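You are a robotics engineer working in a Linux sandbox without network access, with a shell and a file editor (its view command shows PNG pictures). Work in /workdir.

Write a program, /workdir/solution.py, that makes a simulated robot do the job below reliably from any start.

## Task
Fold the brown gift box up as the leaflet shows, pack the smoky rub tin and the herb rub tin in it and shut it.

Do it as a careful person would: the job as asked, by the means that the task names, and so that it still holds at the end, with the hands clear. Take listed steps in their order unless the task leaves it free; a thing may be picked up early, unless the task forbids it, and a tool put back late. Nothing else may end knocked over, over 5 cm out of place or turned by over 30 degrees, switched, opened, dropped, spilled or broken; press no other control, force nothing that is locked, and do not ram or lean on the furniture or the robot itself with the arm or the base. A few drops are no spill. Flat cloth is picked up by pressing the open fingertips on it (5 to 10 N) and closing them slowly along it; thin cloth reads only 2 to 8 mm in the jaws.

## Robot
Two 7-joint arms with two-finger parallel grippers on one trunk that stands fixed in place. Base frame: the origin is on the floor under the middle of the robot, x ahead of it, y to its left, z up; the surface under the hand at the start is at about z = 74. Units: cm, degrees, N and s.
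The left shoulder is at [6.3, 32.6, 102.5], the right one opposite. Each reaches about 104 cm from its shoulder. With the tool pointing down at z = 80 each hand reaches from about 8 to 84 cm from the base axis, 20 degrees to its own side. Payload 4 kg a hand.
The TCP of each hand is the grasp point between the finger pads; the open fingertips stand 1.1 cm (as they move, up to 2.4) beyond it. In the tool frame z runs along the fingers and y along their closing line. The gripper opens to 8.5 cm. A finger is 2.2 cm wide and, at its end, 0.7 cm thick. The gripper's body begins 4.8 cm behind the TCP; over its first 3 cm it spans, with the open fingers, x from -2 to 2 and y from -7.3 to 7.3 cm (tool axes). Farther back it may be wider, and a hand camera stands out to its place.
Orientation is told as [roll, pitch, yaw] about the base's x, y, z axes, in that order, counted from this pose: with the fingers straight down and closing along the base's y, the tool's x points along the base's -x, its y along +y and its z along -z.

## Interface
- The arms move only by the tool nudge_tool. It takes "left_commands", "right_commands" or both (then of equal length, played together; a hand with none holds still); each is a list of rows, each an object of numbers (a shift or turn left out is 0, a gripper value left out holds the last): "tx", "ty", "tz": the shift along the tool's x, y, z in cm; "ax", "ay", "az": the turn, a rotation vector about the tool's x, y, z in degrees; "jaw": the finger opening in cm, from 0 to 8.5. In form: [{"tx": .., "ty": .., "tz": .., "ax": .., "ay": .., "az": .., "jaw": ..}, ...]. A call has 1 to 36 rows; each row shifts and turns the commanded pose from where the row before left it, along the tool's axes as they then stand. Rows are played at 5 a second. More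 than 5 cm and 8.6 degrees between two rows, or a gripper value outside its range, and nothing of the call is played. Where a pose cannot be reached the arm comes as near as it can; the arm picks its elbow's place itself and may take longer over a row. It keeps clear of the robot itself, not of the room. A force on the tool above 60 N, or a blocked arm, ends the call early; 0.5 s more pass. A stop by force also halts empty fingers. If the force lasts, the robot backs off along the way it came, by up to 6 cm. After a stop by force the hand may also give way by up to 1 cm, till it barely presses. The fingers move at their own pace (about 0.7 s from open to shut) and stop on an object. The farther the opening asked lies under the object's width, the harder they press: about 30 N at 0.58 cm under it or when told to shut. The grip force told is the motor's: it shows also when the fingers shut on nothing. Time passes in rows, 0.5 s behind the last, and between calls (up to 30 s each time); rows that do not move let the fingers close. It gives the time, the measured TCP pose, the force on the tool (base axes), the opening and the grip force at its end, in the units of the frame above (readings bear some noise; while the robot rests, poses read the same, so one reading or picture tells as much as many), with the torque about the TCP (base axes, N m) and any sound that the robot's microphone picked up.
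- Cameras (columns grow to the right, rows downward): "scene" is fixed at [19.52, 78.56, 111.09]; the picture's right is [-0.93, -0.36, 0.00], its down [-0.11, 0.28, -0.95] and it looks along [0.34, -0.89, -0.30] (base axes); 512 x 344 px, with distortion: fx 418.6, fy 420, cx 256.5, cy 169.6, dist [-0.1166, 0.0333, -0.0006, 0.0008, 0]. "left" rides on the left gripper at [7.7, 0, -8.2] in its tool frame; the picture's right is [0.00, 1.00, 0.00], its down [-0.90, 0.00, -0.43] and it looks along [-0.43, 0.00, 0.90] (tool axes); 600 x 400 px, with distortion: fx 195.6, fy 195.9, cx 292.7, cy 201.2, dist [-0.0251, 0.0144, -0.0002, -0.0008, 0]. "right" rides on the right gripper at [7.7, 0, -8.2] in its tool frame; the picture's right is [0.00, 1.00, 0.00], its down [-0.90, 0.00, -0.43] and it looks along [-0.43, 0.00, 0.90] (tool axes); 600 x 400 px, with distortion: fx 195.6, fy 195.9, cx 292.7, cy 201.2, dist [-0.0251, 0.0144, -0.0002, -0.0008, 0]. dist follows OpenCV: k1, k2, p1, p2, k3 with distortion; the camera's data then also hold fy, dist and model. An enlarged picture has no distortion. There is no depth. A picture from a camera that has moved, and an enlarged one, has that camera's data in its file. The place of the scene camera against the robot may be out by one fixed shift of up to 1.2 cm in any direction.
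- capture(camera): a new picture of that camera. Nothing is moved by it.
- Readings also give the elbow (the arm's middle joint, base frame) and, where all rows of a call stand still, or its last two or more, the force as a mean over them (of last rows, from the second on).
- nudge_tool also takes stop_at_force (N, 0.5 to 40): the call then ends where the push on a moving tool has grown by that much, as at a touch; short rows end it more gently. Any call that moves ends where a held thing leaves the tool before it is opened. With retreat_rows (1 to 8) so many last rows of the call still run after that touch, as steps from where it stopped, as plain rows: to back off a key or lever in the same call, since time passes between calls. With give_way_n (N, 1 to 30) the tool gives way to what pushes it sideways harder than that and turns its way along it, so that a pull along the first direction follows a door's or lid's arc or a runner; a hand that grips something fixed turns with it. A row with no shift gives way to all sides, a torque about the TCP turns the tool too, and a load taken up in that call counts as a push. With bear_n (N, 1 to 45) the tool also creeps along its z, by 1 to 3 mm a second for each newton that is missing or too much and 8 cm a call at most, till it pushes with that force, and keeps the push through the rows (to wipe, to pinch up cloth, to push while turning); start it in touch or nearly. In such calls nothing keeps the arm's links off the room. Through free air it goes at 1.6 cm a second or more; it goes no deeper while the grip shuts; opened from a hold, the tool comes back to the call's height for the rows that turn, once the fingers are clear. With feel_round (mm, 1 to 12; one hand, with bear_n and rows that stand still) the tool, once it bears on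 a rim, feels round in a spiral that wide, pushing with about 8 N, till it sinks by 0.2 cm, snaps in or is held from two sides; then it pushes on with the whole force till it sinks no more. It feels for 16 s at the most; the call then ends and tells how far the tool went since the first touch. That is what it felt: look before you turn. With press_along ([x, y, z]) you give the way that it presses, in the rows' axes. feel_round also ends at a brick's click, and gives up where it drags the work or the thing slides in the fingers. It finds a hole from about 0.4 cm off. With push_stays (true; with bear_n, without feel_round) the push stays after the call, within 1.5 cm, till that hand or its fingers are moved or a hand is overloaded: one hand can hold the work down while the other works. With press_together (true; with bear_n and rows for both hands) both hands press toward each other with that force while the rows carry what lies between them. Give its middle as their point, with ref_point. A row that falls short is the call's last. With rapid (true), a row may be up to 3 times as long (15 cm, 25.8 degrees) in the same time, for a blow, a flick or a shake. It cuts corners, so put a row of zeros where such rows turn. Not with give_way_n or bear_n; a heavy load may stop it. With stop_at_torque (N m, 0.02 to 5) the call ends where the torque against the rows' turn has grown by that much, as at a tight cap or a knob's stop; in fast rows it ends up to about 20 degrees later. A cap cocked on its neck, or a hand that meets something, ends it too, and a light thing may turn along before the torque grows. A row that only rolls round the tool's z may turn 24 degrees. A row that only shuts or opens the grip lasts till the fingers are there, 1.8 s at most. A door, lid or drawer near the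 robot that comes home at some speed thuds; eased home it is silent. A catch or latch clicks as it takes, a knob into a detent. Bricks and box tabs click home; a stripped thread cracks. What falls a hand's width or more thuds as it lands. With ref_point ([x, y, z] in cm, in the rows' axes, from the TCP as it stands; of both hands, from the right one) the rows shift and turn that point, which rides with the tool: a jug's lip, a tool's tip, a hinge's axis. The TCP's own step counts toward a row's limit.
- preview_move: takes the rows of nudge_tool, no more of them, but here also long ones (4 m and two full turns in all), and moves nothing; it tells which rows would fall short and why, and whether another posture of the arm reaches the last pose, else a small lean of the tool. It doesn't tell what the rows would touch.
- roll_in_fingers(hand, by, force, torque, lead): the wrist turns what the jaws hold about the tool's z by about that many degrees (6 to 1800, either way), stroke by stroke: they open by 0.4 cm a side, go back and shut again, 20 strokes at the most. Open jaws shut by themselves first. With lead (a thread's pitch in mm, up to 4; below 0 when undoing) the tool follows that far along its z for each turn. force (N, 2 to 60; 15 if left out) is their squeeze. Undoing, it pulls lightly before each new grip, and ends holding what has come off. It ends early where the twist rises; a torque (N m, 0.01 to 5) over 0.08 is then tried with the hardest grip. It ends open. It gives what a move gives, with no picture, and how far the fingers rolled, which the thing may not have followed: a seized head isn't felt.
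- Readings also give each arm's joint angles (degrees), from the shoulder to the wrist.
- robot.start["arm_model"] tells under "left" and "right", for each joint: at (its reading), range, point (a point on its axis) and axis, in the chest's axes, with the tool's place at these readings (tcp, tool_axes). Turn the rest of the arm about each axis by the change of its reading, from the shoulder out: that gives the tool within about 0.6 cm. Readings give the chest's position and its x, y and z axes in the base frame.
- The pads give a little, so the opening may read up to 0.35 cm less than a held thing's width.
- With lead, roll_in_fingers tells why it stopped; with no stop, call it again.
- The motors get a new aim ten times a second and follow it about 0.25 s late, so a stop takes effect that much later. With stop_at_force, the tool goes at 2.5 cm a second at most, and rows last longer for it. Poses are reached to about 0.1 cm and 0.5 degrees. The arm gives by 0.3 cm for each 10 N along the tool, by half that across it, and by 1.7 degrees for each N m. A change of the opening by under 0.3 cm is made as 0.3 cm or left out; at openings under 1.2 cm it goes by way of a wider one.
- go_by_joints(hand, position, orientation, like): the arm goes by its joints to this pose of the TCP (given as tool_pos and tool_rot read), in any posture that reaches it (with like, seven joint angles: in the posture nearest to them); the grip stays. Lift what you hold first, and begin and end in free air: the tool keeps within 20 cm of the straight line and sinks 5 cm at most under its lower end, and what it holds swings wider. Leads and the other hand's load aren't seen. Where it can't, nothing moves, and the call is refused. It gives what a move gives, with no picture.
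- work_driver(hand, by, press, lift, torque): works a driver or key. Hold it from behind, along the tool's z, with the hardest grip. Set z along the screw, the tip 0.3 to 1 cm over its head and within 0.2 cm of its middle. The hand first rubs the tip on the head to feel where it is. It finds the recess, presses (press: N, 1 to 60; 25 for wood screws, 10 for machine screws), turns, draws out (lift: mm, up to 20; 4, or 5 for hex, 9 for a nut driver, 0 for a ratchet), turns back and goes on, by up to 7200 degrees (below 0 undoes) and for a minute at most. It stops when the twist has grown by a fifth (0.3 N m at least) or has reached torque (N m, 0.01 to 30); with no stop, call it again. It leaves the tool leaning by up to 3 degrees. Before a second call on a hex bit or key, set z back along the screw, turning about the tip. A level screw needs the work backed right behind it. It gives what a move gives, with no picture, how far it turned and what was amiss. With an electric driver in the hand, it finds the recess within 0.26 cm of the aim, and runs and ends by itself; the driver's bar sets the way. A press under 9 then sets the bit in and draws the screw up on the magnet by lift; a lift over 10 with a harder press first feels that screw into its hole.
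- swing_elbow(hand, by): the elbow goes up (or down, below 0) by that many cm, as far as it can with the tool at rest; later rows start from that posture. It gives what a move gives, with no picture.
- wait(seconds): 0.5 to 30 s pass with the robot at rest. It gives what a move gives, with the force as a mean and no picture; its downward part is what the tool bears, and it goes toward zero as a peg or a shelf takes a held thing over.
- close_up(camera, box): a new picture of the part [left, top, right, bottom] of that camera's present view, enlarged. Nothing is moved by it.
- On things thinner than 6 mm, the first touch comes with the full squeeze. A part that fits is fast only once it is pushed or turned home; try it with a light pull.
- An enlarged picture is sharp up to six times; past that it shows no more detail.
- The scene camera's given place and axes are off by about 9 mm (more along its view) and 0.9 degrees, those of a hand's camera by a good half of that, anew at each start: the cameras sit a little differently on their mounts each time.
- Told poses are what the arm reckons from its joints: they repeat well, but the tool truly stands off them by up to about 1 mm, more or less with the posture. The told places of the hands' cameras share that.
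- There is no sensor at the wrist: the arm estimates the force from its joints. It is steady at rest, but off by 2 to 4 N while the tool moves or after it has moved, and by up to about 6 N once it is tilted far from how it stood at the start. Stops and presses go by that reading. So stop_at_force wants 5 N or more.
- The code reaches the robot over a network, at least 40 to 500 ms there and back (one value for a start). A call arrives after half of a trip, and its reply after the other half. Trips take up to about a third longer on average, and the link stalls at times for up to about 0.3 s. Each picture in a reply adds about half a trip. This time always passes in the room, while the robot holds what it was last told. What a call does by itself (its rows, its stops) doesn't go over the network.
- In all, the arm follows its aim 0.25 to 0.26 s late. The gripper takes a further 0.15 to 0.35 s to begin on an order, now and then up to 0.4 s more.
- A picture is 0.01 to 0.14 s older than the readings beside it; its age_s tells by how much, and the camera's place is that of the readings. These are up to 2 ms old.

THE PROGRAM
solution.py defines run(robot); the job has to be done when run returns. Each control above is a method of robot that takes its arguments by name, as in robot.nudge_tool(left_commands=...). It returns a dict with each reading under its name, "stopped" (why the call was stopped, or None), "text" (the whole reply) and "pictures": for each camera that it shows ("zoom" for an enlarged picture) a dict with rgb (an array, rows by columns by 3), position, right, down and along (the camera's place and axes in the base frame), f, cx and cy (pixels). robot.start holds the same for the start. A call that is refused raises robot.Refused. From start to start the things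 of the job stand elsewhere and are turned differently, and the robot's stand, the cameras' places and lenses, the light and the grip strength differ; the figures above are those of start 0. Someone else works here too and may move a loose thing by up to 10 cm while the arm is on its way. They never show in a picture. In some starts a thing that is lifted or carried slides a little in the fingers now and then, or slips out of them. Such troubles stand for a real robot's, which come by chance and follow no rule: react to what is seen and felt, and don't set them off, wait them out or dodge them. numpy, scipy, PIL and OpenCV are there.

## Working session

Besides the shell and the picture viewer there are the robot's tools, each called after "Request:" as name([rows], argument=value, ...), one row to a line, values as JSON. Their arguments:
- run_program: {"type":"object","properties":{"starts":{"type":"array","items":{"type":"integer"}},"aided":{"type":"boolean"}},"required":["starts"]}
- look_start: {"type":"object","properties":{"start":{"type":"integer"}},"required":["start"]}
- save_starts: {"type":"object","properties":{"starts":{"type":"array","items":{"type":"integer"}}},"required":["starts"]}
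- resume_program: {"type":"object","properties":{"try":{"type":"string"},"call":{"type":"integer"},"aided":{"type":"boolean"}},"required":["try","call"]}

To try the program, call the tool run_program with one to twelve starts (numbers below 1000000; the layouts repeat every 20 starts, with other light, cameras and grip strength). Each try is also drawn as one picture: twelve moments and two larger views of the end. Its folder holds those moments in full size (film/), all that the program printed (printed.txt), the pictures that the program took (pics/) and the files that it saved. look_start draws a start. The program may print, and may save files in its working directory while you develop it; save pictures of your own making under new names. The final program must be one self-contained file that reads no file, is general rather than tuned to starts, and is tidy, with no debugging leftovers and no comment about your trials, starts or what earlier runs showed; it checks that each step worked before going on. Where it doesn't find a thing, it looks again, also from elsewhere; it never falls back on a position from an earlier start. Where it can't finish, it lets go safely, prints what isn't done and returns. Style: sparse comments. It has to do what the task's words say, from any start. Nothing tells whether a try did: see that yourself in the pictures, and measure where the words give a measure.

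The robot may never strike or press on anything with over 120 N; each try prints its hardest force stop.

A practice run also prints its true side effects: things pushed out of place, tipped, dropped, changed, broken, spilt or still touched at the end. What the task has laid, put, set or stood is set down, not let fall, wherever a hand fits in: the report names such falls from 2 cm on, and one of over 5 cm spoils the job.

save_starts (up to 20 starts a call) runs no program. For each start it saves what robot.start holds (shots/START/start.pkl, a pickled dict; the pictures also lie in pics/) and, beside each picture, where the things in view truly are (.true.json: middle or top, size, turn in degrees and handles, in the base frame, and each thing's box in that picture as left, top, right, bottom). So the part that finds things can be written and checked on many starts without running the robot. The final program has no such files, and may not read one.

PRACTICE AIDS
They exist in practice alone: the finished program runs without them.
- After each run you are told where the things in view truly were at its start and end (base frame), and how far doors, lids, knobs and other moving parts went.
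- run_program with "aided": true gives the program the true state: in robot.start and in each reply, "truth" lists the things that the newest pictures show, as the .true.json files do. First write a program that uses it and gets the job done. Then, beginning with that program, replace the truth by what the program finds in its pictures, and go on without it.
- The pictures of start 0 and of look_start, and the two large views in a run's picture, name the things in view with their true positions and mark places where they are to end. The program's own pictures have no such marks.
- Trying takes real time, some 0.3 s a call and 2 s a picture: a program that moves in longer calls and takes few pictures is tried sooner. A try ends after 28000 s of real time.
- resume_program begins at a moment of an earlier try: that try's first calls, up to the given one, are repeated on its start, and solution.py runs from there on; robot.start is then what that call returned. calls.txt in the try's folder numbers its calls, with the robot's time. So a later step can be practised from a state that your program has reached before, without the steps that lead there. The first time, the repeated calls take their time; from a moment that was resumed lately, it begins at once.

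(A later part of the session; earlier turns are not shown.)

```bash
cd /workdir && cat src/h_job.py src/g_plan.py
```

```text
TINS = ('smoky', 'herb')
TRIES = 4


def lookout(hand, target, jaw, yaw=90, tilt=30, distance=39):
    """The pose in which a hand's camera sees this point clear of the fingers."""
    R = turn(Z, -SIDE[hand] * yaw) @ DOWN @ turn(Y, tilt)
    return Pose(target + R @ (distance * sin(6) - 7.7, 0, 8.2 + finger_length(jaw) - distance), R, jaw)


class Eyes:
    def __init__(self, arms):
        self.arms = arms
        self.errors = {hand: np.zeros(6) for hand in HANDS}

    def view(self, hand, reply=None):
        reply = reply or self.arms.robot.capture(camera=hand)
        return View(reply['pictures'][hand], self.errors[hand], self.arms.spheres())

    def look(self, target, yaw=90, tilt=30, apart=0):
        """Both hands' views of a point. The hand that is more in the other's way moves first; one that is held up goes again."""
        arms = self.arms
        turns = sorted(HANDS, key=lambda one: SIDE[one] * (target[1] - arms.aim[one].tip[1]))
        for hand in itertools.islice(turns, TRIES):
            try:
                arms.travel(hand, lookout(hand, target - Y * SIDE[hand] * apart, arms.aim[hand].jaw, yaw, tilt), 24, 50)
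            except Failed:
                turns.append(hand)
        return [self.view(hand) for hand in HANDS]

    def look_again(self, target, count):
        return self.look(target, *((90, 30, 0), (200, 0, 15), (130, 20, 5))[count % 3])


class Job:
    def __init__(self, robot):
        self.arms = Arms(robot)
        self.eyes = Eyes(self.arms)
        self.box = self.bench = self.plan = None
        self.views, self.lifts, self.folds, self.tins, self.locked = [], [], {}, {}, set()

    def survey(self):
        """Finds the flat blank. Its views from all round also tell how the cameras sit on their mounts."""
        card, errors = Card({}), list(self.eyes.errors.values())
        anywhere = lambda views: search(views, card, Frame(48, 0, 0), 27.5, 180, True)
        views = [self.eyes.view(hand, self.arms.robot.start) for hand in HANDS]
        box = anywhere(views)
        for count in range(TRIES):
            target = np.clip(box.point((0, 5, 0)), (36, -25, 0), (58, 25, TABLE))
            views += self.eyes.look_again(target, 1 + count // 2) + self.eyes.look(target)
            for error in errors:
                error[:] = 0
            box = fit(views[-4:], anywhere(views[-1:] if count % 2 else views[-2:]), {}, errors=errors, reaches=(12, 9, 6, 4, 3))
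            kept = [view for view in views if match([view], card, best_frame([view], card, box, 1, 2)) > 0.3]
            box = fit(kept, box, {}, errors=errors, reaches=(6, 4, 3, 2, 1.5))
            if all(match([view], card, box) > 0.35 for view in views[-4:]):
                self.box, self.views, self.bench = box, kept, Bench(kept, box)
                return
        raise Failed('the blank is not to be seen')

    def look(self, *outcomes):
        """Finds the box anew, and the angles of the creases that a step may have changed."""
        for count in range(TRIES):
            views = self.eyes.look_again(self.box.point((0, 3, 1)), count)
            box, folds, quality = locate(views, self.box, self.folds, outcomes or [{}])
            if quality > 0.35:
                self.box, self.folds, self.views = box, folds, views
                return
        raise Failed('the box is not to be seen')

    def tin_near(self, views, name, reach):
        place = find_tin(views, name, self.tins[name][:2], (reach, reach))
        if place is not None and self.in_box(place):
            place = find_tin(views, name, place[:2], (2, 2), TABLE + CARD)
        return place

    def other_tin(self, name):
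        return self.tins[TINS[1 - TINS.index(name)]]

    def in_box(self, place):
        return bool(self.locked) and bool((np.abs(self.box.local(place)[:2]) < (SIDE_X, HALF_DEPTH)).all())

    def seek_tin(self, name, views=()):
        """Finds a tin anywhere on the table, in these views or in new ones."""
        near = np.clip(self.tins.get(name, self.box)[:2], (38, -24), (56, 18))
        looks = (self.eyes.look(np.array([*target, TABLE])) for target in (near, (45, 18), (45, -24), (56, 0), (38, 0)))
        for seen in itertools.chain([views] if views else [], looks):
            place = find_tin(seen, name)
            if place is not None:
                self.tins[name] = place
                return
        raise Failed(f'the {name} rub tin is not to be seen')

    def stand_aside(self, hand):
        self.arms.travel(hand, aside(hand, self.box, self.arms.aim[hand].jaw), 14, 50)

    def let_go(self):
        """Hands that are still low open and draw back; a tin is first lowered on to what is under it."""
        arms = self.arms
        for hand in HANDS:
            if holds_tin(arms, hand) and arms.reading[hand + '_grasp_force'] > 10:
                here = arms.aim[hand]
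                arms.go(hand, here.but(Z * (TABLE + 0.6 - here.tip[2]), step=SLOW), stop_at_force=8)
            if arms.aim[hand].tip[2] < TABLE + 20 and arms.width(hand) > 0.1 and arms.reading[hand + '_grasp_force'] > 10:
                free = arms.measured(hand, min(arms.width(hand) + 2, OPEN))
                arms.go(hand, free, free, free)
                arms.go(hand, free.backed(7, step=EASY))

    def see_to(self, done, step, *outcomes):
        """Takes a step and looks at its outcome, until it is done."""
        for _ in range(TRIES):
            if done():
                return
            try:
                step()
            except (Failed, self.arms.robot.Refused) as trouble:
                print(f'Trying again: {trouble}')
                self.let_go()
            self.look(*outcomes)
        if not done():
            raise Failed('it did not work in several tries')

    def pick_tin(self, name, goal):
        """Looks on the way down, as the tin may have been moved."""
        arms, hand = self.arms, tin_hand(self.tins, name)
        self.stand_aside(OTHER[hand])
        for _ in range(TRIES):
            tongs = Tongs(hand) if self.in_box(goal) else tongs_for(arms, hand, self.tins[name], goal)
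            jaw, heights = (6.2, (13, 8.5)) if self.in_box(self.tins[name]) else (8, (13, 5))
            arms.travel(hand, tongs.pose(self.tins[name], heights[0], jaw), heights[0])
            for height in heights:
                arms.go(hand, *[tongs.pose(self.tins[name], height, jaw)] * 2)
                place = self.tin_near([self.eyes.view(hand)], name, 12)
                if place is None:
                    self.seek_tin(name)
                    raise Failed(f'the {name} rub tin is not where it was')
                moved, self.tins[name] = math.dist(place[:2], self.tins[name][:2]) > 1.5, place
                if moved:
                    break
            else:
                take_tin(arms, tongs, place, jaw)
                return tongs
        raise Failed(f'the {name} rub tin keeps moving')

    def move_tin(self, name, goal):
        arms, tongs = self.arms, self.pick_tin(name, goal)
        points = placed(np.array([self.box[:3]]), Card(self.folds).points)[0]
        things, start = np.array([*points[points[:, 2] < TABLE + 6], self.other_tin(name)]), self.tins[name]
        detour = round_the_lid(self.box, start) if self.in_box(goal) and not self.in_box(start) else []
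        for waypoints in tin_way(tongs, [start, *detour, goal], things):
            if holds_tin(arms, tongs.hand):
                arms.go(tongs.hand, *waypoints)
        if not holds_tin(arms, tongs.hand):
            raise Failed(f'the {name} rub tin is not in the fingers')
        self.tins[name] = goal
        set_tin(arms, tongs, goal, *((0.4, 5.7) if self.in_box(goal) else (0, 8)))

    def follow_tins(self):
        for name in TINS:
            place = self.tin_near(self.views, name, 13)
            if place is not None:
                self.tins[name] = place
            elif self.in_box(self.tins[name]):
                self.seek_tin(name, self.views)

    def parking(self):
        self.follow_tins()
        return plan_parking(self.arms, self.bench, self.tins, self.plan.swept) or {}

    def park_tin(self):
        self.move_tin(*next(iter(self.parking().items())))

    def clear_table(self):
        self.see_to(lambda: not self.parking(), self.park_tin)

    def check_place(self):
        """A last look before a hand goes down, as the box may have been moved."""
        views, card = [self.eyes.view(hand) for hand in HANDS], Card(self.folds)
        near = best_frame(views, card, self.box)
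        if match(views, card, near) < 0.3 or not close(near, self.box, 0.8, 3):
            raise Failed('the box has been moved')

    def hold(self, handle):
        angle = self.folds['front wall']
        self.arms.travel(handle.hand, over_handle(self.box, handle, angle), 24)
        self.check_place()
        take_handle(self.arms, self.box, handle, angle)
        self.check_grip(handle.hand)

    def check_grip(self, hand):
        if not 0.1 < self.arms.width(hand) < 0.7:
            raise Failed(f'the card is not in the {hand} hand')

    def lift_front(self):
        arms, first = self.arms, self.box
        self.plan = make_plan(arms, self.bench, first, self.tins, self.lifts)
        self.clear_table()
        if not close(first, self.box, 2, 5):
            raise Failed('the blank has been moved')
        box, (handle, bearing, camera) = self.box, self.plan[:3]
        self.lifts.append((handle.hand, bearing, camera))
        for hand in HANDS:
            self.stand_aside(hand)
        arms.travel(handle.hand, edge_pusher(box, handle, 0, -1.2, 3, FAST))
        arms.travel(OTHER[handle.hand], anchor(box, handle, bearing, camera, 3))
        self.check_place()
        lift_front_wall(arms, box, handle, bearing, camera)
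        self.stand_aside(OTHER[handle.hand])
        self.check_grip(handle.hand)
        self.folds['front wall'] = 70

    def handle_angle(self):
        return max(self.folds['front wall'], 72)

    def carry_to(self, goal):
        """The hand has the front wall."""
        handle = self.plan.handle
        carry(self.arms, handle, route(self.bench, Card(self.folds), self.box, goal), self.handle_angle())
        self.check_grip(handle.hand)
        self.box = goal

    def fold_front(self):
        if self.folds.get('front wall', 0) < 35:
            self.lift_front()
        else:
            self.stand_aside(OTHER[self.plan.handle.hand])
            self.hold(self.plan.handle)
        self.carry_to(self.plan.back)
        overfold(self.arms, self.box, self.plan.handle)
        drop_handle(self.arms, self.box, self.plan.handle)

    def shift(self, goal):
        self.stand_aside(OTHER[self.plan.handle.hand])
        self.hold(self.plan.handle)
        self.carry_to(goal)
        drop_handle(self.arms, self.box, self.plan.handle, self.handle_angle())

    def bring(self, goal, step):
        self.see_to(lambda: close(self.box, goal, 3, 8), lambda: step(goal))

    def fold_back(self):
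        arms, handle = self.arms, self.plan.handle
        self.bring(self.plan.back, self.shift)
        self.stand_aside(OTHER[handle.hand])
        self.hold(handle)
        wall = self.folds.get('back wall', 0)
        lid = wall + self.folds.get('lid', 0)
        height = lid_grip(self.box, 0, wall, lid).tip[2] - TABLE
        if height < 5:
            clamp_flat_lid(arms, self.box, handle, height)
        else:
            clamp_raised_lid(arms, self.box, handle, wall, lid)
        for hand in HANDS:
            self.check_grip(hand)
        fold_back_wall(arms, self.box, handle, wall, lid)
        drop_handle(arms, self.box, handle)

    def hold_down(self, hand):
        """The other hand holds the front wall upright and the floor down, so that this one can work at its side."""
        self.clear_table()
        self.bring(self.plan.sides, self.shift)
        box, handle, angle = self.box.of(hand), side_holder(hand), self.folds['front wall']
        self.arms.travel(handle.hand, over_handle(box, handle, angle), 24)
        self.check_place()
        take_handle(self.arms, box, handle, angle)
        self.check_grip(handle.hand)
        press_handle(self.arms, box, handle, 90)
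        return box, handle

    def ears_out(self, hand):
        return [end for end, name in ((BACK, 'back'), (FRONT, 'front')) if self.folds.get(f'{hand} {name} ear', 0) < 60]

    def fold_ears(self, hand):
        box, handle = self.hold_down(hand)
        # A back wall that leans in jams its ear on the side flap. Till an ear props it up, the holding hand leans on it.
        unpropped = all(len(self.ears_out(one)) == 2 for one in HANDS)
        for end in self.ears_out(hand):
            press_handle(self.arms, box, handle, *((100, 112, 123) if unpropped and end == BACK else (90,)))
            if not fold_ear(self.arms, hand, box, end):
                break
        press_handle(self.arms, box, handle, 90)
        drop_handle(self.arms, box, handle, 76)

    def side_up(self, hand):
        return self.folds.get(f'{hand} outer wall', 0) >= 82

    def fold_side(self, hand):
        """A side that stays up without a click of its tab is pressed home once more."""
        self.locked.discard(hand)
        box, handle = self.hold_down(hand)
        half_rolled = self.folds.get(f'{hand} wall top', 0) + self.folds.get(f'{hand} inner wall', 0) > 45
        if half_rolled:
            catch_side(self.arms, hand, box)
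        else:
            raise_side(self.arms, hand, box, handle, self.side_up(OTHER[hand]))
        roll_inner_wall(self.arms, hand, box, 90 if half_rolled else 0)
        if lock_inner_wall(self.arms, hand, box) or self.side_up(hand):
            self.locked.add(hand)
        drop_handle(self.arms, box, handle, 88)

    def tin_spot(self, name):
        """Where a tin belongs: at the end of the box that the other one leaves free."""
        other = self.other_tin(name)
        side = -np.sign(self.box.local(other)[0]) if self.in_box(other) else SIDE[tin_hand(self.tins, name)]
        return self.box.point((2.9 * side, 0.2, 0))

    def packed(self, name):
        self.follow_tins()
        return self.in_box(self.tins[name]) and self.box.local(self.tins[name])[0] * np.sign(self.box.local(self.tin_spot(name))[0]) > 2.4

    def pack(self, name):
        self.move_tin(name, self.tin_spot(name))

    def lid_angle(self):
        return self.folds['lid'] + 1.6 * (self.folds['back wall'] - 90)

    def hold_lid(self, hand):
        self.arms.travel(hand, over_lid(self.box.of(hand), self.lid_angle()), 26)
        self.check_place()
        take_lid(self.arms, hand, self.box, self.lid_angle())
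        self.check_grip(hand)

    def bend_wing(self, hand):
        self.hold_lid(OTHER[hand])
        fold_wing(self.arms, hand, self.box)
        drop_lid(self.arms, OTHER[hand], self.box, -18)

    def shift_by_lid(self, goal):
        hand = self.plan.closer
        self.stand_aside(OTHER[hand])
        self.hold_lid(hand)
        carry_by_lid(self.arms, hand, route(self.bench, Card(self.folds), self.box, goal))
        self.check_grip(hand)
        self.box = goal
        drop_lid_upward(self.arms, hand, goal)

    def fold_tuck(self):
        hand = self.plan.closer
        self.stand_aside(OTHER[hand])
        self.arms.travel(hand, over_tuck(self.box.of(hand), self.lid_angle()), 26)
        self.check_place()
        take_tuck(self.arms, hand, self.box, self.lid_angle())
        self.check_grip(hand)
        bend_tuck(self.arms, hand, self.box)

    def shut(self):
        self.stand_aside(self.plan.closer)
        tuck_in(self.arms, self.plan.closer, self.box)

    def steps(self):
        """Does the job, and names each part of it before it begins."""
        folded = lambda name, least: lambda: self.folds.get(name, 0) >= least
        yield 'finding the blank and the tins'
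        self.survey()
        for name in TINS:
            self.seek_tin(name, self.views)
        yield 'folding the front wall'
        self.see_to(folded('front wall', 55), self.fold_front, {'front wall': 66})
        yield 'folding the back wall'
        self.see_to(folded('back wall', 83), self.fold_back, STANDING, BUCKLED)
        for hand in HANDS:
            yield f'folding the {hand} ears'
            self.see_to(lambda: not self.ears_out(hand), lambda: self.fold_ears(hand), at_side(hand, EARS_IN))
        for hand in HANDS[::-1]:
            yield f'locking the {hand} side wall'
            self.see_to(lambda: hand in self.locked and self.side_up(hand), lambda: self.fold_side(hand),
                        {**at_side(hand, LOCKED), 'front wall': 86, 'back wall': 89}, *[at_side(hand, sprung) for sprung in SPRUNG])
            self.folds.update(at_side(hand, LOCKED))
        for name in TINS:
            yield f'packing the {name} rub tin'
            self.see_to(lambda: self.packed(name), lambda: self.pack(name))
        for hand in (self.plan.closer, OTHER[self.plan.closer]):
            yield f'folding the {hand} wing'
            self.see_to(folded(f'{hand} wing', 76), lambda: self.bend_wing(hand), {'lid': -24, f'{hand} wing': 87})
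        yield 'bending the tuck'
        self.bring(self.plan.closing, self.shift_by_lid)
        self.see_to(folded('tuck', 35), self.fold_tuck, {'lid': 25, 'tuck': 51})
        yield 'shutting the lid'
        self.see_to(folded('lid', 84), self.shut, {'lid': 90, 'tuck': 88})


def run(robot):
    job, part = Job(robot), None
    try:
        for part in job.steps():
            pass
    except (Failed, robot.Refused) as trouble:
        print(f'Not done, from {part} on: {trouble}')
        job.let_go()
        for hand in HANDS:
            job.arms.rise(hand, 24)


def at_side(hand, folds):
    return {f'{hand} {name}': angle for name, angle in folds.items()}


STANDING = {'front wall': 66, 'back wall': 91, 'lid': -29, 'left back ear': -45, 'right back ear': -45}
BUCKLED = {'back wall': 38, 'lid': 65, 'tuck': -33}
EARS_IN = {'back ear': 94, 'front ear': 94}
LOCKED = {'outer wall': 90, 'wall top': 82, 'inner wall': 98, 'front ear': 90, 'back ear': 90}
SPRUNG = {'outer wall': 51, 'wall top': 42, 'inner wall': 58}, {'outer wall': 48}
TRAY = {'front wall': 90, 'back wall': 90, 'lid': -27, **at_side('left', LOCKED), **at_side('right', LOCKED)}


class Plan(NamedTuple):
    """Who lifts the front wall and how, and the places to which the blank is carried for its back wall, sides and lid."""
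    handle: Handle
    bearing: float
    camera: int
    back: Frame
    sides: Frame
    closing: Frame
    closer: str
    swept: np.ndarray


def stretch(arms, hand, poses):
    """By how much these poses are too far from the shoulder or too near to it."""
    shoulder = arms.linkage[hand].forward(Linkage.EASY_POSTURE)[2][1]
    reach = np.linalg.norm([pose.tcp - pose.R[:, 2] * 31 - shoulder for pose in poses], axis=1)
    return max(0, reach.max() - 67, 31 - reach.min())


def free_frames(bench, card, frames):
    """In which frames the floor lies on the table and the card is clear of what else stands there."""
    return ((bench.at(bench.inside, placed(frames, PANELS['floor'][1])).min(1) > 1)
            & (bench.at(bench.clear, placed(frames, card.points[::3])).min(1) > 1.5))


def station(bench, card, wish, strain):
    """The free frame near the one wished for in which the arms work with ease."""
    frames = around(wish, 26, 2, 0, 1)
    frames = frames[free_frames(bench, card, frames)]
    away = np.hypot(frames[:, 0] - wish.x, (frames[:, 1] - wish.y) / 2)
    best = math.inf, None
    for i in np.argsort(away):
        if away[i] < best[0]:
            best = min(best, (away[i] + 3 * strain(Frame(*frames[i])), Frame(*frames[i])), key=lambda one: one[0])
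    return best


def route(bench, card, start, end):
    """Frames from start to end, moved aside wherever the card would sweep over something."""
    swing = wrap(end.yaw - start.yaw)
    n = math.ceil(max(abs(swing) / 8, math.dist(start[:2], end[:2]) / 2.5, 1))
    frames, aside = [start], np.zeros(2)
    for t in np.arange(1, n) / n:
        straight = Frame(start.x + (end.x - start.x) * t, start.y + (end.y - start.y) * t, start.yaw + swing * t)
        near = around(straight, 12, 1, 0, 1)
        near = near[free_frames(bench, card, near)]
        if len(near):
            shifts = near[:, :2] - straight[:2]
            aside = shifts[(np.linalg.norm(shifts, axis=1) + np.linalg.norm(shifts - aside, axis=1) / 2).argmin()]
        frames.append(Frame(straight.x + aside[0], straight.y + aside[1], straight.yaw))
    return frames + [end]


def aside(hand, box, jaw=0.0):
    return Pose(np.array([44, np.clip(box.y - SIDE[hand] * 34, -55, 52), TABLE + 26]), turn(Z, -SIDE[hand] * 90) @ DOWN, jaw)


def plan_lift(arms, hand, frames, tried):
    """How this hand takes the front wall, and how the other one keeps out of its way. What has been tried counts for less."""
    box, own, other, plans = frames[0], arms.linkage[hand], arms.linkage[OTHER[hand]], []
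    for camera in (X, -X):
        handle = Handle(hand, camera, 2.5 * SIDE[hand])
        poses = [edge_pusher(box, handle, 0, -1.2, 3), handle.pose(box, 85, 4.0)]
        room = own.room([*poses, *[handle.pose(frame, 74) for frame in frames[::2]]])
        fingers, arm = joined(*map(hand_spheres, poses)), own.spheres(own.solve(poses[0])[0])
        for bearing, side in itertools.product(range(-90, 91, 15), (1, -1)):
            holder = anchor(box, handle, bearing, side, 0)
            gap = clearance(hand_spheres(holder), fingers)
            if gap > 0.5 and room > 3:
                q, other_room = other.solve(holder)
                arm_gap = math.inf
                for pose in (holder, *[blend(holder.but(Z * 13), aside(OTHER[hand], box), t) for t in (0, 0.3, 0.6)]):
                    q, spheres = other.solve(pose, q)[0], hand_spheres(pose)
                    arm_gap = min(arm_gap, clearance(other.spheres(q), joined(arm, fingers)), clearance(spheres, arm), 8 + clearance(spheres, fingers))
                if arm_gap > 2 and other_room > 3:
                    ease = min(room, other_room, 20) + 6 * min(gap, 3) + min(arm_gap, 16)
                    alike = sum((one, other_side) == (hand, side) and abs(angle - bearing) < 30 for one, angle, other_side in tried)
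                    plans.append((ease - 10 * alike, handle, bearing, side))
    return max(plans, key=lambda one: one[0], default=(-math.inf, None, 0, 0))


def plan_parking(arms, bench, tins, swept):
    """New places for the tins that lie where the card will sweep or are awkward to reach; None if there is no room."""
    places = bench.points[::2, ::2].reshape(-1, 3)
    places = places[(bench.at(bench.inside, places) > 4.5) & (bench.at(bench.clear, places) > 8)]
    distance = spatial.cKDTree(swept[:, :2]).query
    places, parking = places[distance(places[:, :2])[0] > 6.5], {}
    for name, place in tins.items():
        hand = tin_hand(tins, name)
        strain = lambda spot: stretch(arms, hand, [Tongs(hand).pose(spot, height) for height in (0, 13)])
        if distance(place[:2])[0] < 5.5 or strain(place) > 3:
            others = [parking.get(other, tins[other]) for other in tins if other != name]
            for near in places[np.argsort(np.linalg.norm(places - place, axis=1))]:
                if all(math.dist(near[:2], other[:2]) > 11 for other in others) and strain(near) == 0:
                    parking[name] = near
                    break
            else:
                return None
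    return parking


def tin_hand(tins, name):
    return 'left' if tins[name][1] >= max(place[1] for place in tins.values()) else 'right'


def tongs_for(arms, hand, *places):
    """Upright jaws, unless the arm needs them tilted to reach these places."""
    strain = lambda tongs: max(3, stretch(arms, hand, [tongs.pose(place, height) for place in places for height in (0, 13)]))
    return min((Tongs(hand, tilt) for tilt in (0, 12, -12, 24, -24)), key=strain)


def make_plan(arms, bench, box, tins, tried):
    flat, standing, tray = Card({'front wall': 70}), Card(STANDING), Card(TRAY)

    def back_strain(hand, frame):
        handle, crank = Handle(hand, X, 2.5 * SIDE[hand]), frame.of(OTHER[hand])
        return (stretch(arms, hand, [handle.pose(frame, angle) for angle in (28, 135)])
                + stretch(arms, OTHER[hand], [lid_reach(crank).backed(12), lid_grip(crank, 3, 162, 98), lid_grip(crank, 3, 90, 70).backed(9)]))

    def side_strain(frame):
        return sum(stretch(arms, hand, [wedge(frame.of(hand), 24, 1), rolling(frame.of(hand), 150), over_lid(frame.of(hand), -27),
                                        side_holder(OTHER[hand]).pose(frame.of(OTHER[hand]), 76)]) for hand in HANDS)

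    def lid_strain(hand, frame):
        return (stretch(arms, hand, [lid_corner(frame.of(hand), -12), tuck_grip(frame.of(hand), 58, 28), tucking(frame.of(OTHER[hand]), 67, 113)])
                + stretch(arms, OTHER[hand], [backstop(frame.of(OTHER[hand]), 0, FAST)]))

    closings = [(*station(bench, tray, Frame(46, -21 * SIDE[hand], 270 + 45 * SIDE[hand]), lambda f: lid_strain(hand, f)), hand) for hand in HANDS]
    _, closing, closer = min(closings, key=lambda one: one[0] - SIDE[one[2]])
    plans = []
    for shift in (0, 5, 10, 15):
        side_cost, sides = station(bench, standing, Frame(48, -2 - shift, 270), side_strain)
        for hand in HANDS:
            back_cost, back = station(bench, flat, Frame(44, -4 * SIDE[hand] - shift, 270 + 78 * SIDE[hand]), lambda f: back_strain(hand, f))
            if not (back and sides and closing):
                continue
            to_back, to_sides = route(bench, flat, box, back), route(bench, standing, back, sides)
            lanes = np.concatenate([grid(low, high, 2, 0).reshape(-1, 3) for low, high in (((-37, -8), (37, 6)), ((-16, 6), (17, 17)))])
            swept = [placed(np.array(frames)[:, :3], points[::2]).reshape(-1, 3)
                     for frames, points in (([box], Card({}).points), (to_back, flat.points), (to_sides, standing.points), ([sides], lanes))]
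            swept = np.concatenate(swept)
            parking = plan_parking(arms, bench, tins, swept)
            ease, handle, bearing, camera = plan_lift(arms, hand, to_back + to_sides, tried)
            if handle and parking is not None:
                cost = side_cost + back_cost + shift / 2 + 4 * len(parking) + abs(wrap(back.yaw - box.yaw)) / 10 - ease
                plans.append((cost, Plan(handle, bearing, camera, back, sides, closing, closer, swept)))
    if not plans:
        raise Failed('there is no room on the table to fold the box')
    return min(plans, key=lambda one: one[0])[1]
```

```bash
cd /workdir && cat src/c_eyes.py src/f_lid.py
```

```text
class View:
    """A picture without distortion. error is its camera's shift and turn on the mount, shared by that camera's pictures."""

    def __init__(self, picture, error, spheres):
        self.K = np.array([[picture['f'], 0, picture['cx']], [0, picture.get('fy', picture['f']), picture['cy']], [0, 0, 1]])
        self.size = picture['rgb'].shape[1::-1]
        maps = cv2.initUndistortRectifyMap(self.K, np.array(picture.get('dist', np.zeros(5)), float), None, self.K, self.size, cv2.CV_32FC1)
        self.rgb = cv2.remap(picture['rgb'], *maps, cv2.INTER_CUBIC, borderMode=cv2.BORDER_REPLICATE)
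        self.told_axes, self.told_place = np.array([picture[k] for k in ('right', 'down', 'along')]), np.array(picture['position'])
        self.error, self.spheres = error, spheres
        logs = np.log(cv2.GaussianBlur(self.rgb.astype(np.float32), (0, 0), 0.8) + 12)
        self.warmth, self.redness = logs[..., 0] - logs[..., 2], logs[..., 0] - logs[..., 1]
        self.lightness = logs.mean(2)
        gy, gx = np.gradient(np.dstack([self.lightness, 2 * self.warmth]), axis=(0, 1))
        self.tensor = np.dstack([(gx * gx).sum(2), (gy * gy).sum(2), (gx * gy).sum(2)])
        xx, yy, xy = self.tensor.transpose(2, 0, 1)
        self.grain = np.dstack([yy - xx, -2 * xy]) / (xx + yy + 0.05 ** 2)[..., None]

    @property
    def place(self):
        return self.told_place + self.error[:3] @ self.told_axes

    def project(self, points):
        lens = self.K @ cv2.Rodrigues(np.radians(self.error[3:]))[0] @ self.told_axes
        q = (points - self.place.astype(points.dtype)) @ lens.T.astype(points.dtype)
        return q[..., :2] / np.maximum(q[..., 2:], 1e-3)

    def sees(self, points):
        """Which points are in the picture and not behind the robot."""
        pixels, (centres, radii) = self.project(points), self.spheres
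        rays, to_centres = points - self.place, centres - self.place
        lengths = np.linalg.norm(rays, axis=1)[:, None]
        ahead = rays / lengths @ to_centres.T
        hidden = ((to_centres ** 2).sum(1) - ahead ** 2 < radii ** 2) & (ahead > 0) & (ahead < lengths) & (np.linalg.norm(to_centres, axis=1) > radii + 0.5)
        return ((pixels > 4) & (pixels < np.subtract(self.size, 5))).all(1) & ~hidden.any(1)

    def heading(self, points, directions):
        pixels = self.project(points)
        step = self.project(points + directions * 0.1) - pixels
        return pixels, step / (np.linalg.norm(step, axis=-1, keepdims=True) + 1e-9)

    def agreement(self, points, directions, blur):
        """How well edges in the picture run along these lines, from -1 to 1. Rows of lines in, rows of numbers out."""
        pixels, heading = self.heading(points.astype(np.float32), directions.astype(np.float32))
        grain = sample(cv2.GaussianBlur(self.grain, (0, 0), blur) if blur else self.grain, pixels)
        u, v = heading[..., 0], heading[..., 1]
        return grain[..., 0] * (u * u - v * v) + grain[..., 1] * 2 * u * v

    def nearest_edges(self, points, directions, reach):
        """Where the picture's edges cross the normals of these lines: pixels, normals and weights."""
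        pixels, heading = self.heading(points, directions)
        normals, steps = heading[:, ::-1] * (1, -1), np.arange(-reach, reach + 0.1, 0.25)
        tensor = sample(self.tensor, pixels[:, None] + normals[:, None] * steps[:, None])
        u, v = normals.T[..., None]
        strength = np.sqrt(np.maximum(tensor[..., 0] * u * u + tensor[..., 1] * v * v + 2 * tensor[..., 2] * u * v, 0))
        strength = ndimage.gaussian_filter1d(strength, 2, axis=1)
        best = (strength * (1 - 0.5 * (steps / reach) ** 2)).argmax(1)
        peak = strength[np.arange(len(best)), best]
        return pixels + normals * steps[best, None], normals, np.clip(peak / 0.06 - 0.3, 0, 1)


def sample(image, pixels):
    return cv2.remap(image, np.ascontiguousarray(pixels, np.float32), None, cv2.INTER_LINEAR)


def placed(frames, points, shift=True):
    """The same points in each of these frames, given as rows of x, y and yaw."""
    c, s = np.cos(np.radians(frames[:, 2:])), np.sin(np.radians(frames[:, 2:]))
    x, y, z = points.T
    return np.stack([c * x - s * y + frames[:, :1] * shift, s * x + c * y + frames[:, 1:2] * shift, z + TABLE * shift + 0 * c], -1)


def in_sight(view, card, box):
    points, directions, seen = card.edges(box.local(view.place))
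    return points, directions, seen & view.sees(placed(np.array([box[:3]]), points)[0])


def scores(views, card, box, frames, blur, most=1000, anywhere=False):
    """How well the card matches the pictures in each of these frames, which lie about the box unless it may be anywhere."""
    total, count = np.zeros(len(frames)), 0
    for view in views:
        points, directions, seen = card.edges(Z * 99) if anywhere else in_sight(view, card, box)
        chosen = np.flatnonzero(seen)[::max(1, round(seen.sum() / most))]
        if len(chosen):
            pixels = blur * view.K[0, 0] / np.linalg.norm(view.place - box.point((0, 0, 0)))
            for i in range(0, len(frames), 8000):
                part = frames[i:i + 8000].astype(np.float32)
                total[i:i + 8000] += view.agreement(placed(part, points[chosen]), placed(part, directions[chosen], False), pixels).sum(1)
            count += len(chosen)
    return total / max(count, 60)


def around(box, reach, step, swing, turn_step):
    shifts, turns = np.arange(-reach, reach + 0.01, step), np.arange(-swing, swing + 0.01, turn_step)
    return np.stack(np.meshgrid(shifts, shifts, turns), -1).reshape(-1, 3) + box[:3]


def best_frame(views, card, box, reach=1.5, swing=6):
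    for frames, blur in (((reach, 0.5, swing, 2), 0.3), ((0.4, 0.2, 2, 1), 0.12)):
        frames = around(box, *frames)
        box = Frame(*frames[scores(views, card, box, frames, blur, 200).argmax()])
    return box


def search(views, card, box, reach, swing, anywhere=False):
    """The frame in which the card matches best, from a rough search and a closer one about each of its peaks."""
    frames = around(box, reach, 1.25, swing, 5)
    rough, found = scores(views, card, box, frames, 0.65, 100, anywhere), []
    for _ in range(8):
        peak = frames[rough.argmax()]
        rough[(np.linalg.norm(frames[:, :2] - peak[:2], axis=1) < 3) & (np.abs(wrap(frames[:, 2] - peak[2])) < 12)] = -1
        found.append(best_frame(views, card, Frame(*peak)))
    return max(found, key=lambda frame: match(views, card, frame))


def match(views, card, box):
    return float(scores(views, card, box, np.array([box[:3]]), 0.08)[0])


def evidence(views, card, box):
    """Edges that show speak for a guess and missing ones against it. Each spot of a picture counts once."""
    frame, total = np.array([box[:3]]), 0.0
    for view in views:
        points, directions, seen = in_sight(view, card, box)
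        points, directions = placed(frame, points[seen]), placed(frame, directions[seen], False)
        if seen.any():
            pixels = view.project(points[0])
            crowd = spatial.cKDTree(pixels).query_ball_point(pixels, 1.8, return_length=True)
            total += ((view.agreement(points, directions, 0.6)[0] - 0.25) / crowd).sum()
    return total


def scan(views, folds, box, name, low, high):
    """The angle at which a crease matches the pictures best. It takes some evidence to leave the one that is guessed."""
    angles = [folds[name], *np.arange(low, high + 1, 4)]
    return max(angles, key=lambda angle: evidence(views, Card({**folds, name: angle}), box) - min(abs(angle - folds[name]) / 8, 4))


def fit(views, box, folds, names=(), errors=(), reaches=(3, 2, 1.5)):
    """Fits the box's frame to the pictures' edges, and with it the named folds and the cameras' errors, in place."""
    for reach in reaches:
        card, frame, pairs = Card(folds), np.array([box[:3]]), []
        for view in views:
            points, directions, seen = in_sight(view, card, box)
            if seen.any():
                found = view.nearest_edges(placed(frame, points[seen])[0], placed(frame, directions[seen], False)[0], reach)
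                pairs.append((view, seen, (points - card.points)[seen], *found))
        start = np.concatenate([box[:3], [folds[name] for name in names], *errors])
        usual = np.r_[start[:3 + len(names)], np.zeros(6 * len(errors))]
        firmness = np.r_[1, 1, 0.5, [0.2] * len(names), [3] * 6 * len(errors)]

        def misses(values):
            folds.update(zip(names, values[3:]))
            for error, new in zip(errors, values[3 + len(names):].reshape(-1, 6)):
                error[:] = new
            points = (Card(folds) if names else card).points
            gaps = [((view.project(placed(values[None, :3], points[seen] + face)[0]) - pixels) * normals).sum(1) * weights
                    for view, seen, face, pixels, normals, weights in pairs]
            gaps = np.concatenate([*gaps, []])
            return np.r_[gaps / np.hypot(1, gaps / 1.5), (values - usual) * firmness]

        values = optimize.least_squares(misses, start, max_nfev=10).x
        misses(values)
        box = Frame(*values[:3])
    return box


def close(a, b, distance, swing):
    return math.dist(a[:2], b[:2]) < distance and abs(wrap(a.yaw - b.yaw)) < swing


def locate(views, box, before, outcomes):
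    """The box's frame and folds after a step that has left the folds as before or as in one of the outcomes, and how well they match."""
    found, aim = [], outcomes[0]
    names = [name for name in PANELS if name in aim or name in before and name in ('front wall', 'back wall', 'lid')]
    for reach in (0, 12):
        for outcome in [*outcomes, {}] if aim else [{}]:
            folds = {**dict.fromkeys(aim, 0), **before, **outcome}
            frame = search(views, Card(folds), box, reach, 40) if reach else best_frame(views, Card(folds), box)
            for name in names:
                ends = folds[name], aim.get(name, folds[name]), before.get(name, 0)
                folds[name] = scan(views, folds, frame, name, min(ends) - 12, max(ends) + 12)
            frame = fit(views, frame, folds, names)
            found.append((evidence(views, Card(folds), frame) + 3 * (outcome is aim), frame, folds))
        _, frame, folds = max(found, key=lambda one: one[0])
        quality = match(views, Card(folds), frame)
        if quality > 0.42:
            break
    return frame, folds, quality


def grid(low, high, step, z):
    x, y = np.mgrid[low[0]:high[0]:step, low[1]:high[1]:step]
    return np.dstack([x, y, np.full_like(x, z)])


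def from_above(view, points, *images):
    """What the view shows at a grid of points, and where it shows them."""
    pixels = view.project(points)
    seen = view.sees(points[::3, ::3].reshape(-1, 3)).reshape(points[::3, ::3].shape[:2])
    return seen.repeat(3, 0).repeat(3, 1)[:points.shape[0], :points.shape[1]], *[sample(image, pixels) for image in images]


def label_in(view, name, low, high, step, z):
    """The best likeness of a tin's lid, a coloured disc in a bare rim: its score and place."""
    points = grid(np.subtract(low, 3), np.add(high, 3), step, z)
    colour = view.redness - 0.33 if name == 'smoky' else np.minimum(-view.redness, view.warmth - view.redness)
    seen, colour = from_above(view, points, colour)
    x, y = np.mgrid[-round(3 / step):round(3 / step) + 1, -round(3 / step):round(3 / step) + 1] * step
    radius, sector = np.hypot(x, y), np.arctan2(y, x) // (math.pi / 3) % 6
    mean = lambda image, mask: cv2.filter2D(image.astype(np.float32), -1, (mask / mask.sum()).astype(np.float32), borderType=cv2.BORDER_CONSTANT)
    disc, rim = (radius > 1.2) & (radius < 2.05), (radius > 2.15) & (radius < 2.55)
    steps = np.array([mean(colour, disc & (sector == i)) - mean(colour, rim & (sector == i)) for i in range(6)])
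    score = (steps.min(0) + steps.mean(0)) / 2 * (mean(seen, radius < 2.6) > 0.9) * (mean(colour, radius < 2) > 0.03)
    best = np.unravel_index(score.argmax(), score.shape)
    return float(score[best]), points[best]


def find_tin(views, name, near=(50, -8), reach=(38, 62), floor=TABLE):
    found = [(*label_in(view, name, np.subtract(near, reach), np.add(near, reach), 0.2, floor + TIN_HEIGHT), view) for view in views]
    score, place, view = max(found, key=lambda one: one[0])
    return label_in(view, name, place[:2] - 0.6, place[:2] + 0.6, 0.08, place[2])[1] if score > 0.09 else None


def adjoining(seed, mask):
    """The part of a mask that is joined to the seed by more than a thin link."""
    return ndimage.binary_propagation(seed, mask=ndimage.binary_opening(mask | seed, iterations=3)) & mask


class Bench:
    """A map of the table: how far each place is from its edge, and from what stands on it or is far out and not seen to be bare."""
    LOW, HIGH, STEP = (5, -80), (110, 70), 0.5

    def __init__(self, views, box):
        points = grid(self.LOW, self.HIGH, self.STEP, TABLE)
        local = (points - box.point((0, 0, 0))) @ turn(Z, box.yaw)
        blank = np.any([within(outline, local.reshape(-1, 3)) for _, outline in PANELS.values()], 0).reshape(points.shape[:2])
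        blank = ndimage.binary_dilation(blank, iterations=3)
        near, ayes, noes = ndimage.binary_dilation(blank, iterations=8) & ~blank, 0, 0
        for view in views:
            seen, warmth, redness, rgb = from_above(view, points, view.warmth, view.redness, view.rgb)
            if (seen & near).sum() > 100:
                wood = seen & (warmth > 0.5 * np.percentile(warmth[seen & near], 70)) & (redness > 0.05)
                wood = adjoining(blank, wood)
                ayes, noes = ayes + wood, noes + (seen & ~wood & (rgb.max(2) < 245))
        cells = np.argwhere(adjoining(blank, (ayes >= 2) & (ayes > noes) & ~blank))[:, ::-1].astype(np.int32)
        top = cv2.fillConvexPoly(np.zeros(blank.shape, np.uint8), cv2.convexHull(cells), 1) > 0
        unknown = (top | (points[..., 0] > 58)) & (ayes <= noes) & ~blank
        standing = ndimage.binary_dilation(ndimage.binary_opening(unknown, iterations=8), iterations=8, mask=unknown)
        self.points = points
        self.inside = (ndimage.distance_transform_edt(np.pad(top, 1))[1:-1, 1:-1] - ndimage.distance_transform_edt(~top)) * self.STEP
        self.clear = ndimage.distance_transform_edt(~(standing | (points[..., 0] < 14))) * self.STEP

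    def at(self, field, points):
        cells = np.round((np.asarray(points)[..., :2] - self.LOW) / self.STEP).astype(int)
        return field[np.clip(cells[..., 0], 0, field.shape[0] - 1), np.clip(cells[..., 1], 0, field.shape[1] - 1)]


def lid_way(angle):
    """Along the lid or its tuck, tipped forward from upright by this angle."""
    return along(90 + angle, BACK)


def lid_face(angle):
    return -inward(90 + angle, BACK)


def on_lid(x, reach, angle):
    return on_wall(x, WALL, 90, end=BACK) + lid_way(angle) * reach


def lid_corner(box, angle, jaw=0.0, step=SLOW, cant=42):
    """Jaws on the lid's corner, between the tuck and a wing."""
    return box.pose(on_lid(4.0, LID - 1.6, angle), lid_way(angle) * cos(cant) + X * sin(cant), X, jaw, step)


def over_lid(box, angle):
    return lid_corner(box, -12, 7.0, FAST)._replace(tip=lid_corner(box, angle).backed(2.5).tip).backed(6.5)


def take_lid(arms, hand, box, angle):
    reach = over_lid(box.of(hand), angle).backed(-8, step=EASY)
    arms.go(hand, reach, lid_corner(box.of(hand), -14, 3.0).backed(0.5))
    arms.go(hand, *[lid_corner(box.of(hand), -12)] * 4)


def drop_lid(arms, hand, box, angle):
    free = lid_corner(box.of(hand), angle, 3.0, EASY)
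    arms.go(hand, free.but(jaw=0.0), free, free)
    arms.go(hand, free.backed(9))


def fold_wing(arms, hand, box, lid=-12, last=172):
    box = box.of(hand)

    def finger(angle, step=EASY, gap=0.0):
        point = on_lid(WING_X + 3.3 * cos(angle), 6.0, lid) - lid_face(lid) * 3.3 * sin(angle)
        normal = X * sin(angle) + lid_face(lid) * cos(angle)
        up = lid_way(lid) * cos(58) + X * sin(58) - lid_face(lid) * np.interp(angle, [0, 160], [0, 0.25])
        return touching(box, point + normal * gap, normal, up, turn(up, 35 * box.side) @ -Y, step)

    first = finger(-5, gap=1.2)
    arms.travel(hand, first.backed(7, step=FAST), 16)
    arms.go(hand, first, *[finger(angle, EASY if angle < 100 else SLOW) for angle in (*range(0, last - 5, 20), last)])
    arms.go(hand, *[finger(angle) for angle in range(last - 20, 70, -20)], finger(80, gap=1.0), finger(80, FAST, 1.0).backed(8))


def tuck_grip(box, lid, tuck, jaw=0.0, step=SLOW, cant=20):
    way_up = lid_way(lid + tuck)
    return box.pose(on_lid(0.5, LID, lid) + way_up * 1.3, way_up * cos(cant) + X * sin(cant), X, jaw, step)


def carry_by_lid(arms, hand, frames):
    arms.go(hand, *[lid_corner(frame.of(hand), -12).but(Z * 0.3) for frame in frames], lid_corner(frames[-1].of(hand), -12))


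def drop_lid_upward(arms, hand, box):
    loose, upright = lid_corner(box.of(hand), -15, 1.8, EASY), tuck_grip(box.of(hand), -18, 0, 3.0, EASY)
    arms.go(hand, loose, loose, upright, upright.backed(6))


def over_tuck(box, lid):
    return tuck_grip(box, -15, 0, 5.0, FAST)._replace(tip=tuck_grip(box, lid, 0).tip).backed(6)


def take_tuck(arms, hand, box, lid):
    arms.go(hand, over_tuck(box.of(hand), lid).backed(-6, step=EASY), tuck_grip(box.of(hand), -15, 0, 2.5))
    arms.go(hand, *[tuck_grip(box.of(hand), -15, 0)] * 3)


def bend_tuck(arms, hand, box, last=112):
    """The tuck is bent no farther than need be, for its spring keeps the lid shut. Then it draws the lid half down."""
    grip = lambda *args: tuck_grip(box.of(hand), *args)
    arms.go(hand, *[grip(-15 - tuck / 9, tuck).but(-Z * 0.2) for tuck in range(14, last + 1, 14)])
    arms.go(hand, *[grip(lid, np.interp(lid, [-20, 20, 58], [90, 55, 28])).but(-Z * 0.2) for lid in range(-20, 59, 13)])
    free = grip(28, 52, 3.0, EASY)
    arms.go(hand, grip(43, 40), grip(28, 52), free, free)
    arms.go(hand, free.backed(6))


def backstop(box, gap, step):
    return touching(box, (2, HALF_DEPTH + gap, 4.2), Y, (0.82, 0.42, 0.38), -Y, step)


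def tucking(box, lid, tuck, step=SLOW, gap=0.0, jaw=4.5, reach=3.2):
    """The front finger is on the tuck; the rear one stands over the lid."""
    face = lid_face(lid + tuck)
    point = on_lid(2, LID, lid) + lid_way(lid + tuck) * reach + face * (CARD / 2 + gap)
    below = reach * sin(tuck) - CARD / 2 * cos(tuck) + CARD / 2 + 0.2
    tilt = max(0, lid - 90 + math.degrees(math.asin(min(1, below / jaw))))
    across = np.array([0, cos(tilt), sin(tilt)])
    return box.pose(point + across * jaw / 2, (0, -sin(tilt), cos(tilt)), -X, jaw, step)


def tuck_in(arms, hand, box):
    box, other = box.of(OTHER[hand]), OTHER[hand]
    arms.travel(other, backstop(box, 1.8, FAST).backed(5), 14)
    arms.go(other, backstop(box, 1.8, EASY), backstop(box, 0, SLOW))
    arms.travel(hand, tucking(box, 26, 55, FAST, 2.5), 22)
    arms.go(hand, *[tucking(box, *angles) for angles in ((26, 55), (36, 65), (44, 78), (50, 92))])
    arms.go(hand, *[tucking(box, *angles) for angles in ((53, 104), (55, 116))])
    arms.go(hand, *[tucking(box, *angles, CREEP) for angles in ((61, 116), (67, 113))])
    press = lambda y, z, step=SLOW: box.pose((2, y, z), Z, -X, 4.5, step)
    arms.go(hand, press(-3.3, 7.3), press(-4.0, 6.6), press(-4.0, 5.3))
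    arms.go(hand, press(-4.0, 8), press(-4.0, 14, FAST))
    arms.go(other, backstop(box, 1.5, EASY), backstop(box, 1.5, FAST).backed(10))


class Tongs(NamedTuple):
    """How a hand holds a tin. The jaws stand aslant, as they have room only across the box's corner."""
    hand: str
    tilt: float = 0.0

    def pose(self, place, height, jaw=4.3, step=FAST):
        return Pose(np.array([*place[:2], TABLE + height]), turn(Z, -SIDE[self.hand] * 48) @ DOWN @ turn(Y, self.tilt), jaw, step)


def take_tin(arms, tongs, place, jaw):
    height = place[2] - TABLE - TIN_HEIGHT + 0.8
    arms.go(tongs.hand, tongs.pose(place, height + 3.2, jaw, EASY), tongs.pose(place, height, jaw, EASY))
    arms.go(tongs.hand, *[tongs.pose(place, height)] * 3)


def holds_tin(arms, hand):
    return 4.65 < arms.width(hand) < 5.4


def round_the_lid(box, start):
    """Places by which a tin from behind the box gets to its side."""
    x, y, _ = box.local(start)
    x = math.copysign(max(abs(x), 22), x)
    return [box.point((x, y, 0)), box.point((math.copysign(22, x), min(y, 6), 0)), box.point((math.copysign(17, x), 0, 0))] if y > 2 else []


def tin_way(tongs, places, things):
    """The legs of a tin's way: low over the bare table, and higher from where something is to be crossed."""
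    legs, height = [[tongs.pose(places[0], 2.2, step=EASY)]], 2.2
    for start, end in zip(places, places[1:]):
        for place in np.linspace(start, end, 30):
            needed = things[np.linalg.norm((things - place)[:, :2], axis=1) < 9, 2].max(initial=0) - TABLE + 2.7
            if needed > height + 0.5:
                legs.append([tongs.pose(place, height, step=2.5), tongs.pose(place, needed, step=2.5)])
                height = needed
        legs.append([tongs.pose(end, height, step=2.5)])
    return legs


def set_tin(arms, tongs, place, floor, jaw):
    arms.go(tongs.hand, tongs.pose(place, floor + 2, step=EASY), tongs.pose(place, floor + 0.75, step=CREEP))
    arms.go(tongs.hand, *[tongs.pose(place, floor + 0.75, jaw, EASY)] * 3)
    arms.go(tongs.hand, tongs.pose(place, 9, jaw, EASY))
```

```bash
cd /workdir && ls runs/041_start193 runs/041_start193/pics | head -150; sed -n 270,360p runs/041_start193/calls.txt | cut -c1-200
```

```text
runs/041_start193:
calls.txt
film
film.png
pics
printed.txt
solution.py

runs/041_start193/pics:
000_left.json
000_left.png
000_right.json
000_right.png
000_scene.json
000_scene.png
005_left.json
005_left.png
006_right.json
006_right.png
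010_left.json
010_left.png
011_right.json
011_right.png
016_left.json
016_left.png
019_left.json
019_left.png
034_left.json
034_left.png
035_right.json
035_right.png
040_right.json
040_right.png
042_right.json
042_right.png
056_left.json
056_left.png
057_right.json
057_right.png
064_left.json
064_left.png
065_right.json
065_right.png
088_left.json
088_left.png
089_right.json
089_right.png
094_left.json
094_left.png
095_right.json
095_right.png
130_left.json
130_left.png
131_right.json
131_right.png
136_left.json
136_left.png
137_right.json
137_right.png
149_left.json
149_left.png
150_right.json
150_right.png
155_left.json
155_left.png
156_right.json
156_right.png
186_left.json
186_left.png
187_right.json
187_right.png
191_left.json
191_left.png
192_right.json
192_right.png
223_left.json
223_left.png
224_right.json
224_right.png
228_left.json
228_left.png
229_right.json
229_right.png
258_left.json
258_left.png
259_right.json
259_right.png
263_left.json
263_left.png
264_right.json
264_right.png
291_left.json
291_left.png
292_right.json
292_right.png
297_left.json
297_left.png
299_left.json
299_left.png
311_left.json
311_left.png
312_right.json
312_right.png
317_right.json
317_right.png
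319_right.json
319_right.png
331_left.json
331_left.png
332_right.json
332_right.png
335_left.json
335_left.png
336_right.json
336_right.png
352_left.json
352_left.png
353_right.json
353_right.png
356_left.json
356_left.png
357_right.json
357_right.png
371_left.json
371_left.png
372_right.json
372_right.png
376_left.json
376_left.png
377_right.json
377_right.png
387_left.json
387_left.png
388_right.json
388_right.png
393_left.json
393_left.png
394_right.json
394_right.png
406_left.json
406_left.png
407_right.json
407_right.png
425_left.json
425_left.png
426_right.json
426_right.png
270 664.8 s nudge_tool
271 665.9 s nudge_tool
272 666.3 s capture
273 667.8 s nudge_tool
274 668.0 s capture
275 669.6 s nudge_tool
276 672.0 s nudge_tool
277 672.9 s nudge_tool
278 676.4 s nudge_tool
279 678.4 s nudge_tool
280 681.0 s nudge_tool
281 682.3 s nudge_tool
282 684.2 s nudge_tool
283 685.6 s nudge_tool
284 688.4 s nudge_tool
285 690.4 s nudge_tool
286 690.6 s capture
287 690.9 s capture
288 692.7 s nudge_tool
289 698.6 s nudge_tool
290 698.9 s capture
291 699.1 s capture
292 702.4 s nudge_tool
293 704.3 s nudge_tool
294 711.2 s nudge_tool
295 716.0 s nudge_tool
296 718.2 s nudge_tool
297 720.1 s nudge_tool
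298 722.0 s nudge_tool
299 723.1 s nudge_tool
300 733.1 s go_by_joints
301 734.2 s nudge_tool
302 735.4 s nudge_tool
303 745.9 s go_by_joints
304 747.0 s nudge_tool
305 747.2 s capture
306 747.5 s capture
307 751.3 s nudge_tool
308 757.3 s nudge_tool
309 757.5 s capture
310 757.9 s capture
311 760.6 s nudge_tool
312 762.5 s nudge_tool
313 765.2 s nudge_tool
314 769.9 s nudge_tool
315 772.3 s nudge_tool
316 774.3 s nudge_tool
317 776.2 s nudge_tool
318 777.3 s nudge_tool
319 787.3 s go_by_joints
320 788.4 s nudge_tool
321 789.5 s nudge_tool
322 792.2 s nudge_tool
323 792.4 s capture
324 792.7 s capture
325 797.5 s nudge_tool
326 798.4 s nudge_tool
327 804.4 s nudge_tool
328 804.5 s capture
329 804.9 s capture
330 807.6 s nudge_tool
331 809.5 s nudge_tool
332 813.0 s nudge_tool
333 815.7 s nudge_tool
334 817.4 s nudge_tool
335 827.8 s go_by_joints
336 829.0 s nudge_tool
337 831.7 s nudge_tool
338 831.9 s capture
339 832.2 s capture
340 835.4 s nudge_tool
341 836.3 s nudge_tool
342 841.8 s nudge_tool
343 842.9 s nudge_tool
344 843.1 s capture
345 843.5 s capture
346 845.6 s nudge_tool
347 847.6 s nudge_tool
348 853.2 s nudge_tool
349 859.2 s nudge_tool
350 862.5 s nudge_tool
351 864.0 s nudge_tool
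352 865.3 s nudge_tool
353 871.0 s go_by_joints
354 872.1 s nudge_tool
355 874.2 s nudge_tool
356 874.4 s capture
357 874.8 s capture
358 880.1 s nudge_tool
359 889.9 s go_by_joints
360 891.6 s nudge_tool
```

```bash
cd /workdir && cat runs/041_start193/printed.txt | cut -c1-600 | tail -30; cat runs/041_start193/pics/311_left.json; grep -c capture runs/041_start193/calls.txt; ls runs/041_start193/pics/*.png | wc -l; ls runs/041_start193/film; ls tmp | head -100
```

```text
{"position": [51.4, 14.43, 110.88], "right": [-1.0, -0.0048, -0.0044], "down": [-0.0045, 0.9971, -0.0773], "along": [0.0047, -0.0773, -0.997], "f": 195.6, "cx": 292.7, "cy": 201.2, "fy": 195.9, "dist": [-0.0251, 0.0144, -0.0002, -0.0008, 0], "model": "radial", "age_s": 0.039}66
69
00_0s.png
01_51s.png
02_76s.png
03_112s.png
04_145s.png
05_223s.png
06_282s.png
07_404s.png
08_508s.png
09_702s.png
10_829s.png
11_929s.png
F.pk
__pycache__
a.png
all_left.png
all_right.png
all_scene.png
b0.py
b1.py
b2.py
b3.py
back.pk
bw.py
bw2.py
c1.py
c_eyes_old.py
d1.txt
d2.txt
dry.txt
dry2.py
e1.py
e2.py
e3.py
e4.py
e5.py
e6.py
e7.py
e8.py
ears.pk
f14.txt
f15.txt
f17.txt
f19.txt
f3.txt
f4.txt
f6.txt
f9.txt
f_lid_alt.py
final.py
front.pk
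full14.pk
full15.pk
full17.pk
full19.pk
full2.pk
full3.pk
full4.pk
full6.pk
full9.pk
full917.pk
g.py
g1.py
g2.py
g3.py
g4.py
geo.py
ims.pk
k1.py
l1.py
l2.py
l3.py
log.txt
p1.py
p2.pk
p2.py
p3.py
q7.py
r1.py
r2.py
r3.py
rect.py
s1.pk
s1.py
s2.pk
s2.py
s3.pk
s3.py
s4.pk
s5.pk
side.pk
smoke
smoke.txt
state.py
stop.py
surveys.pk
t1.py
t2.py
t3.py
t4.py
t5.py
t6.py
t7.py
t8.py
t9.py
top.py
v1.py
v2.py
v3.py
v4.py
x.py
```

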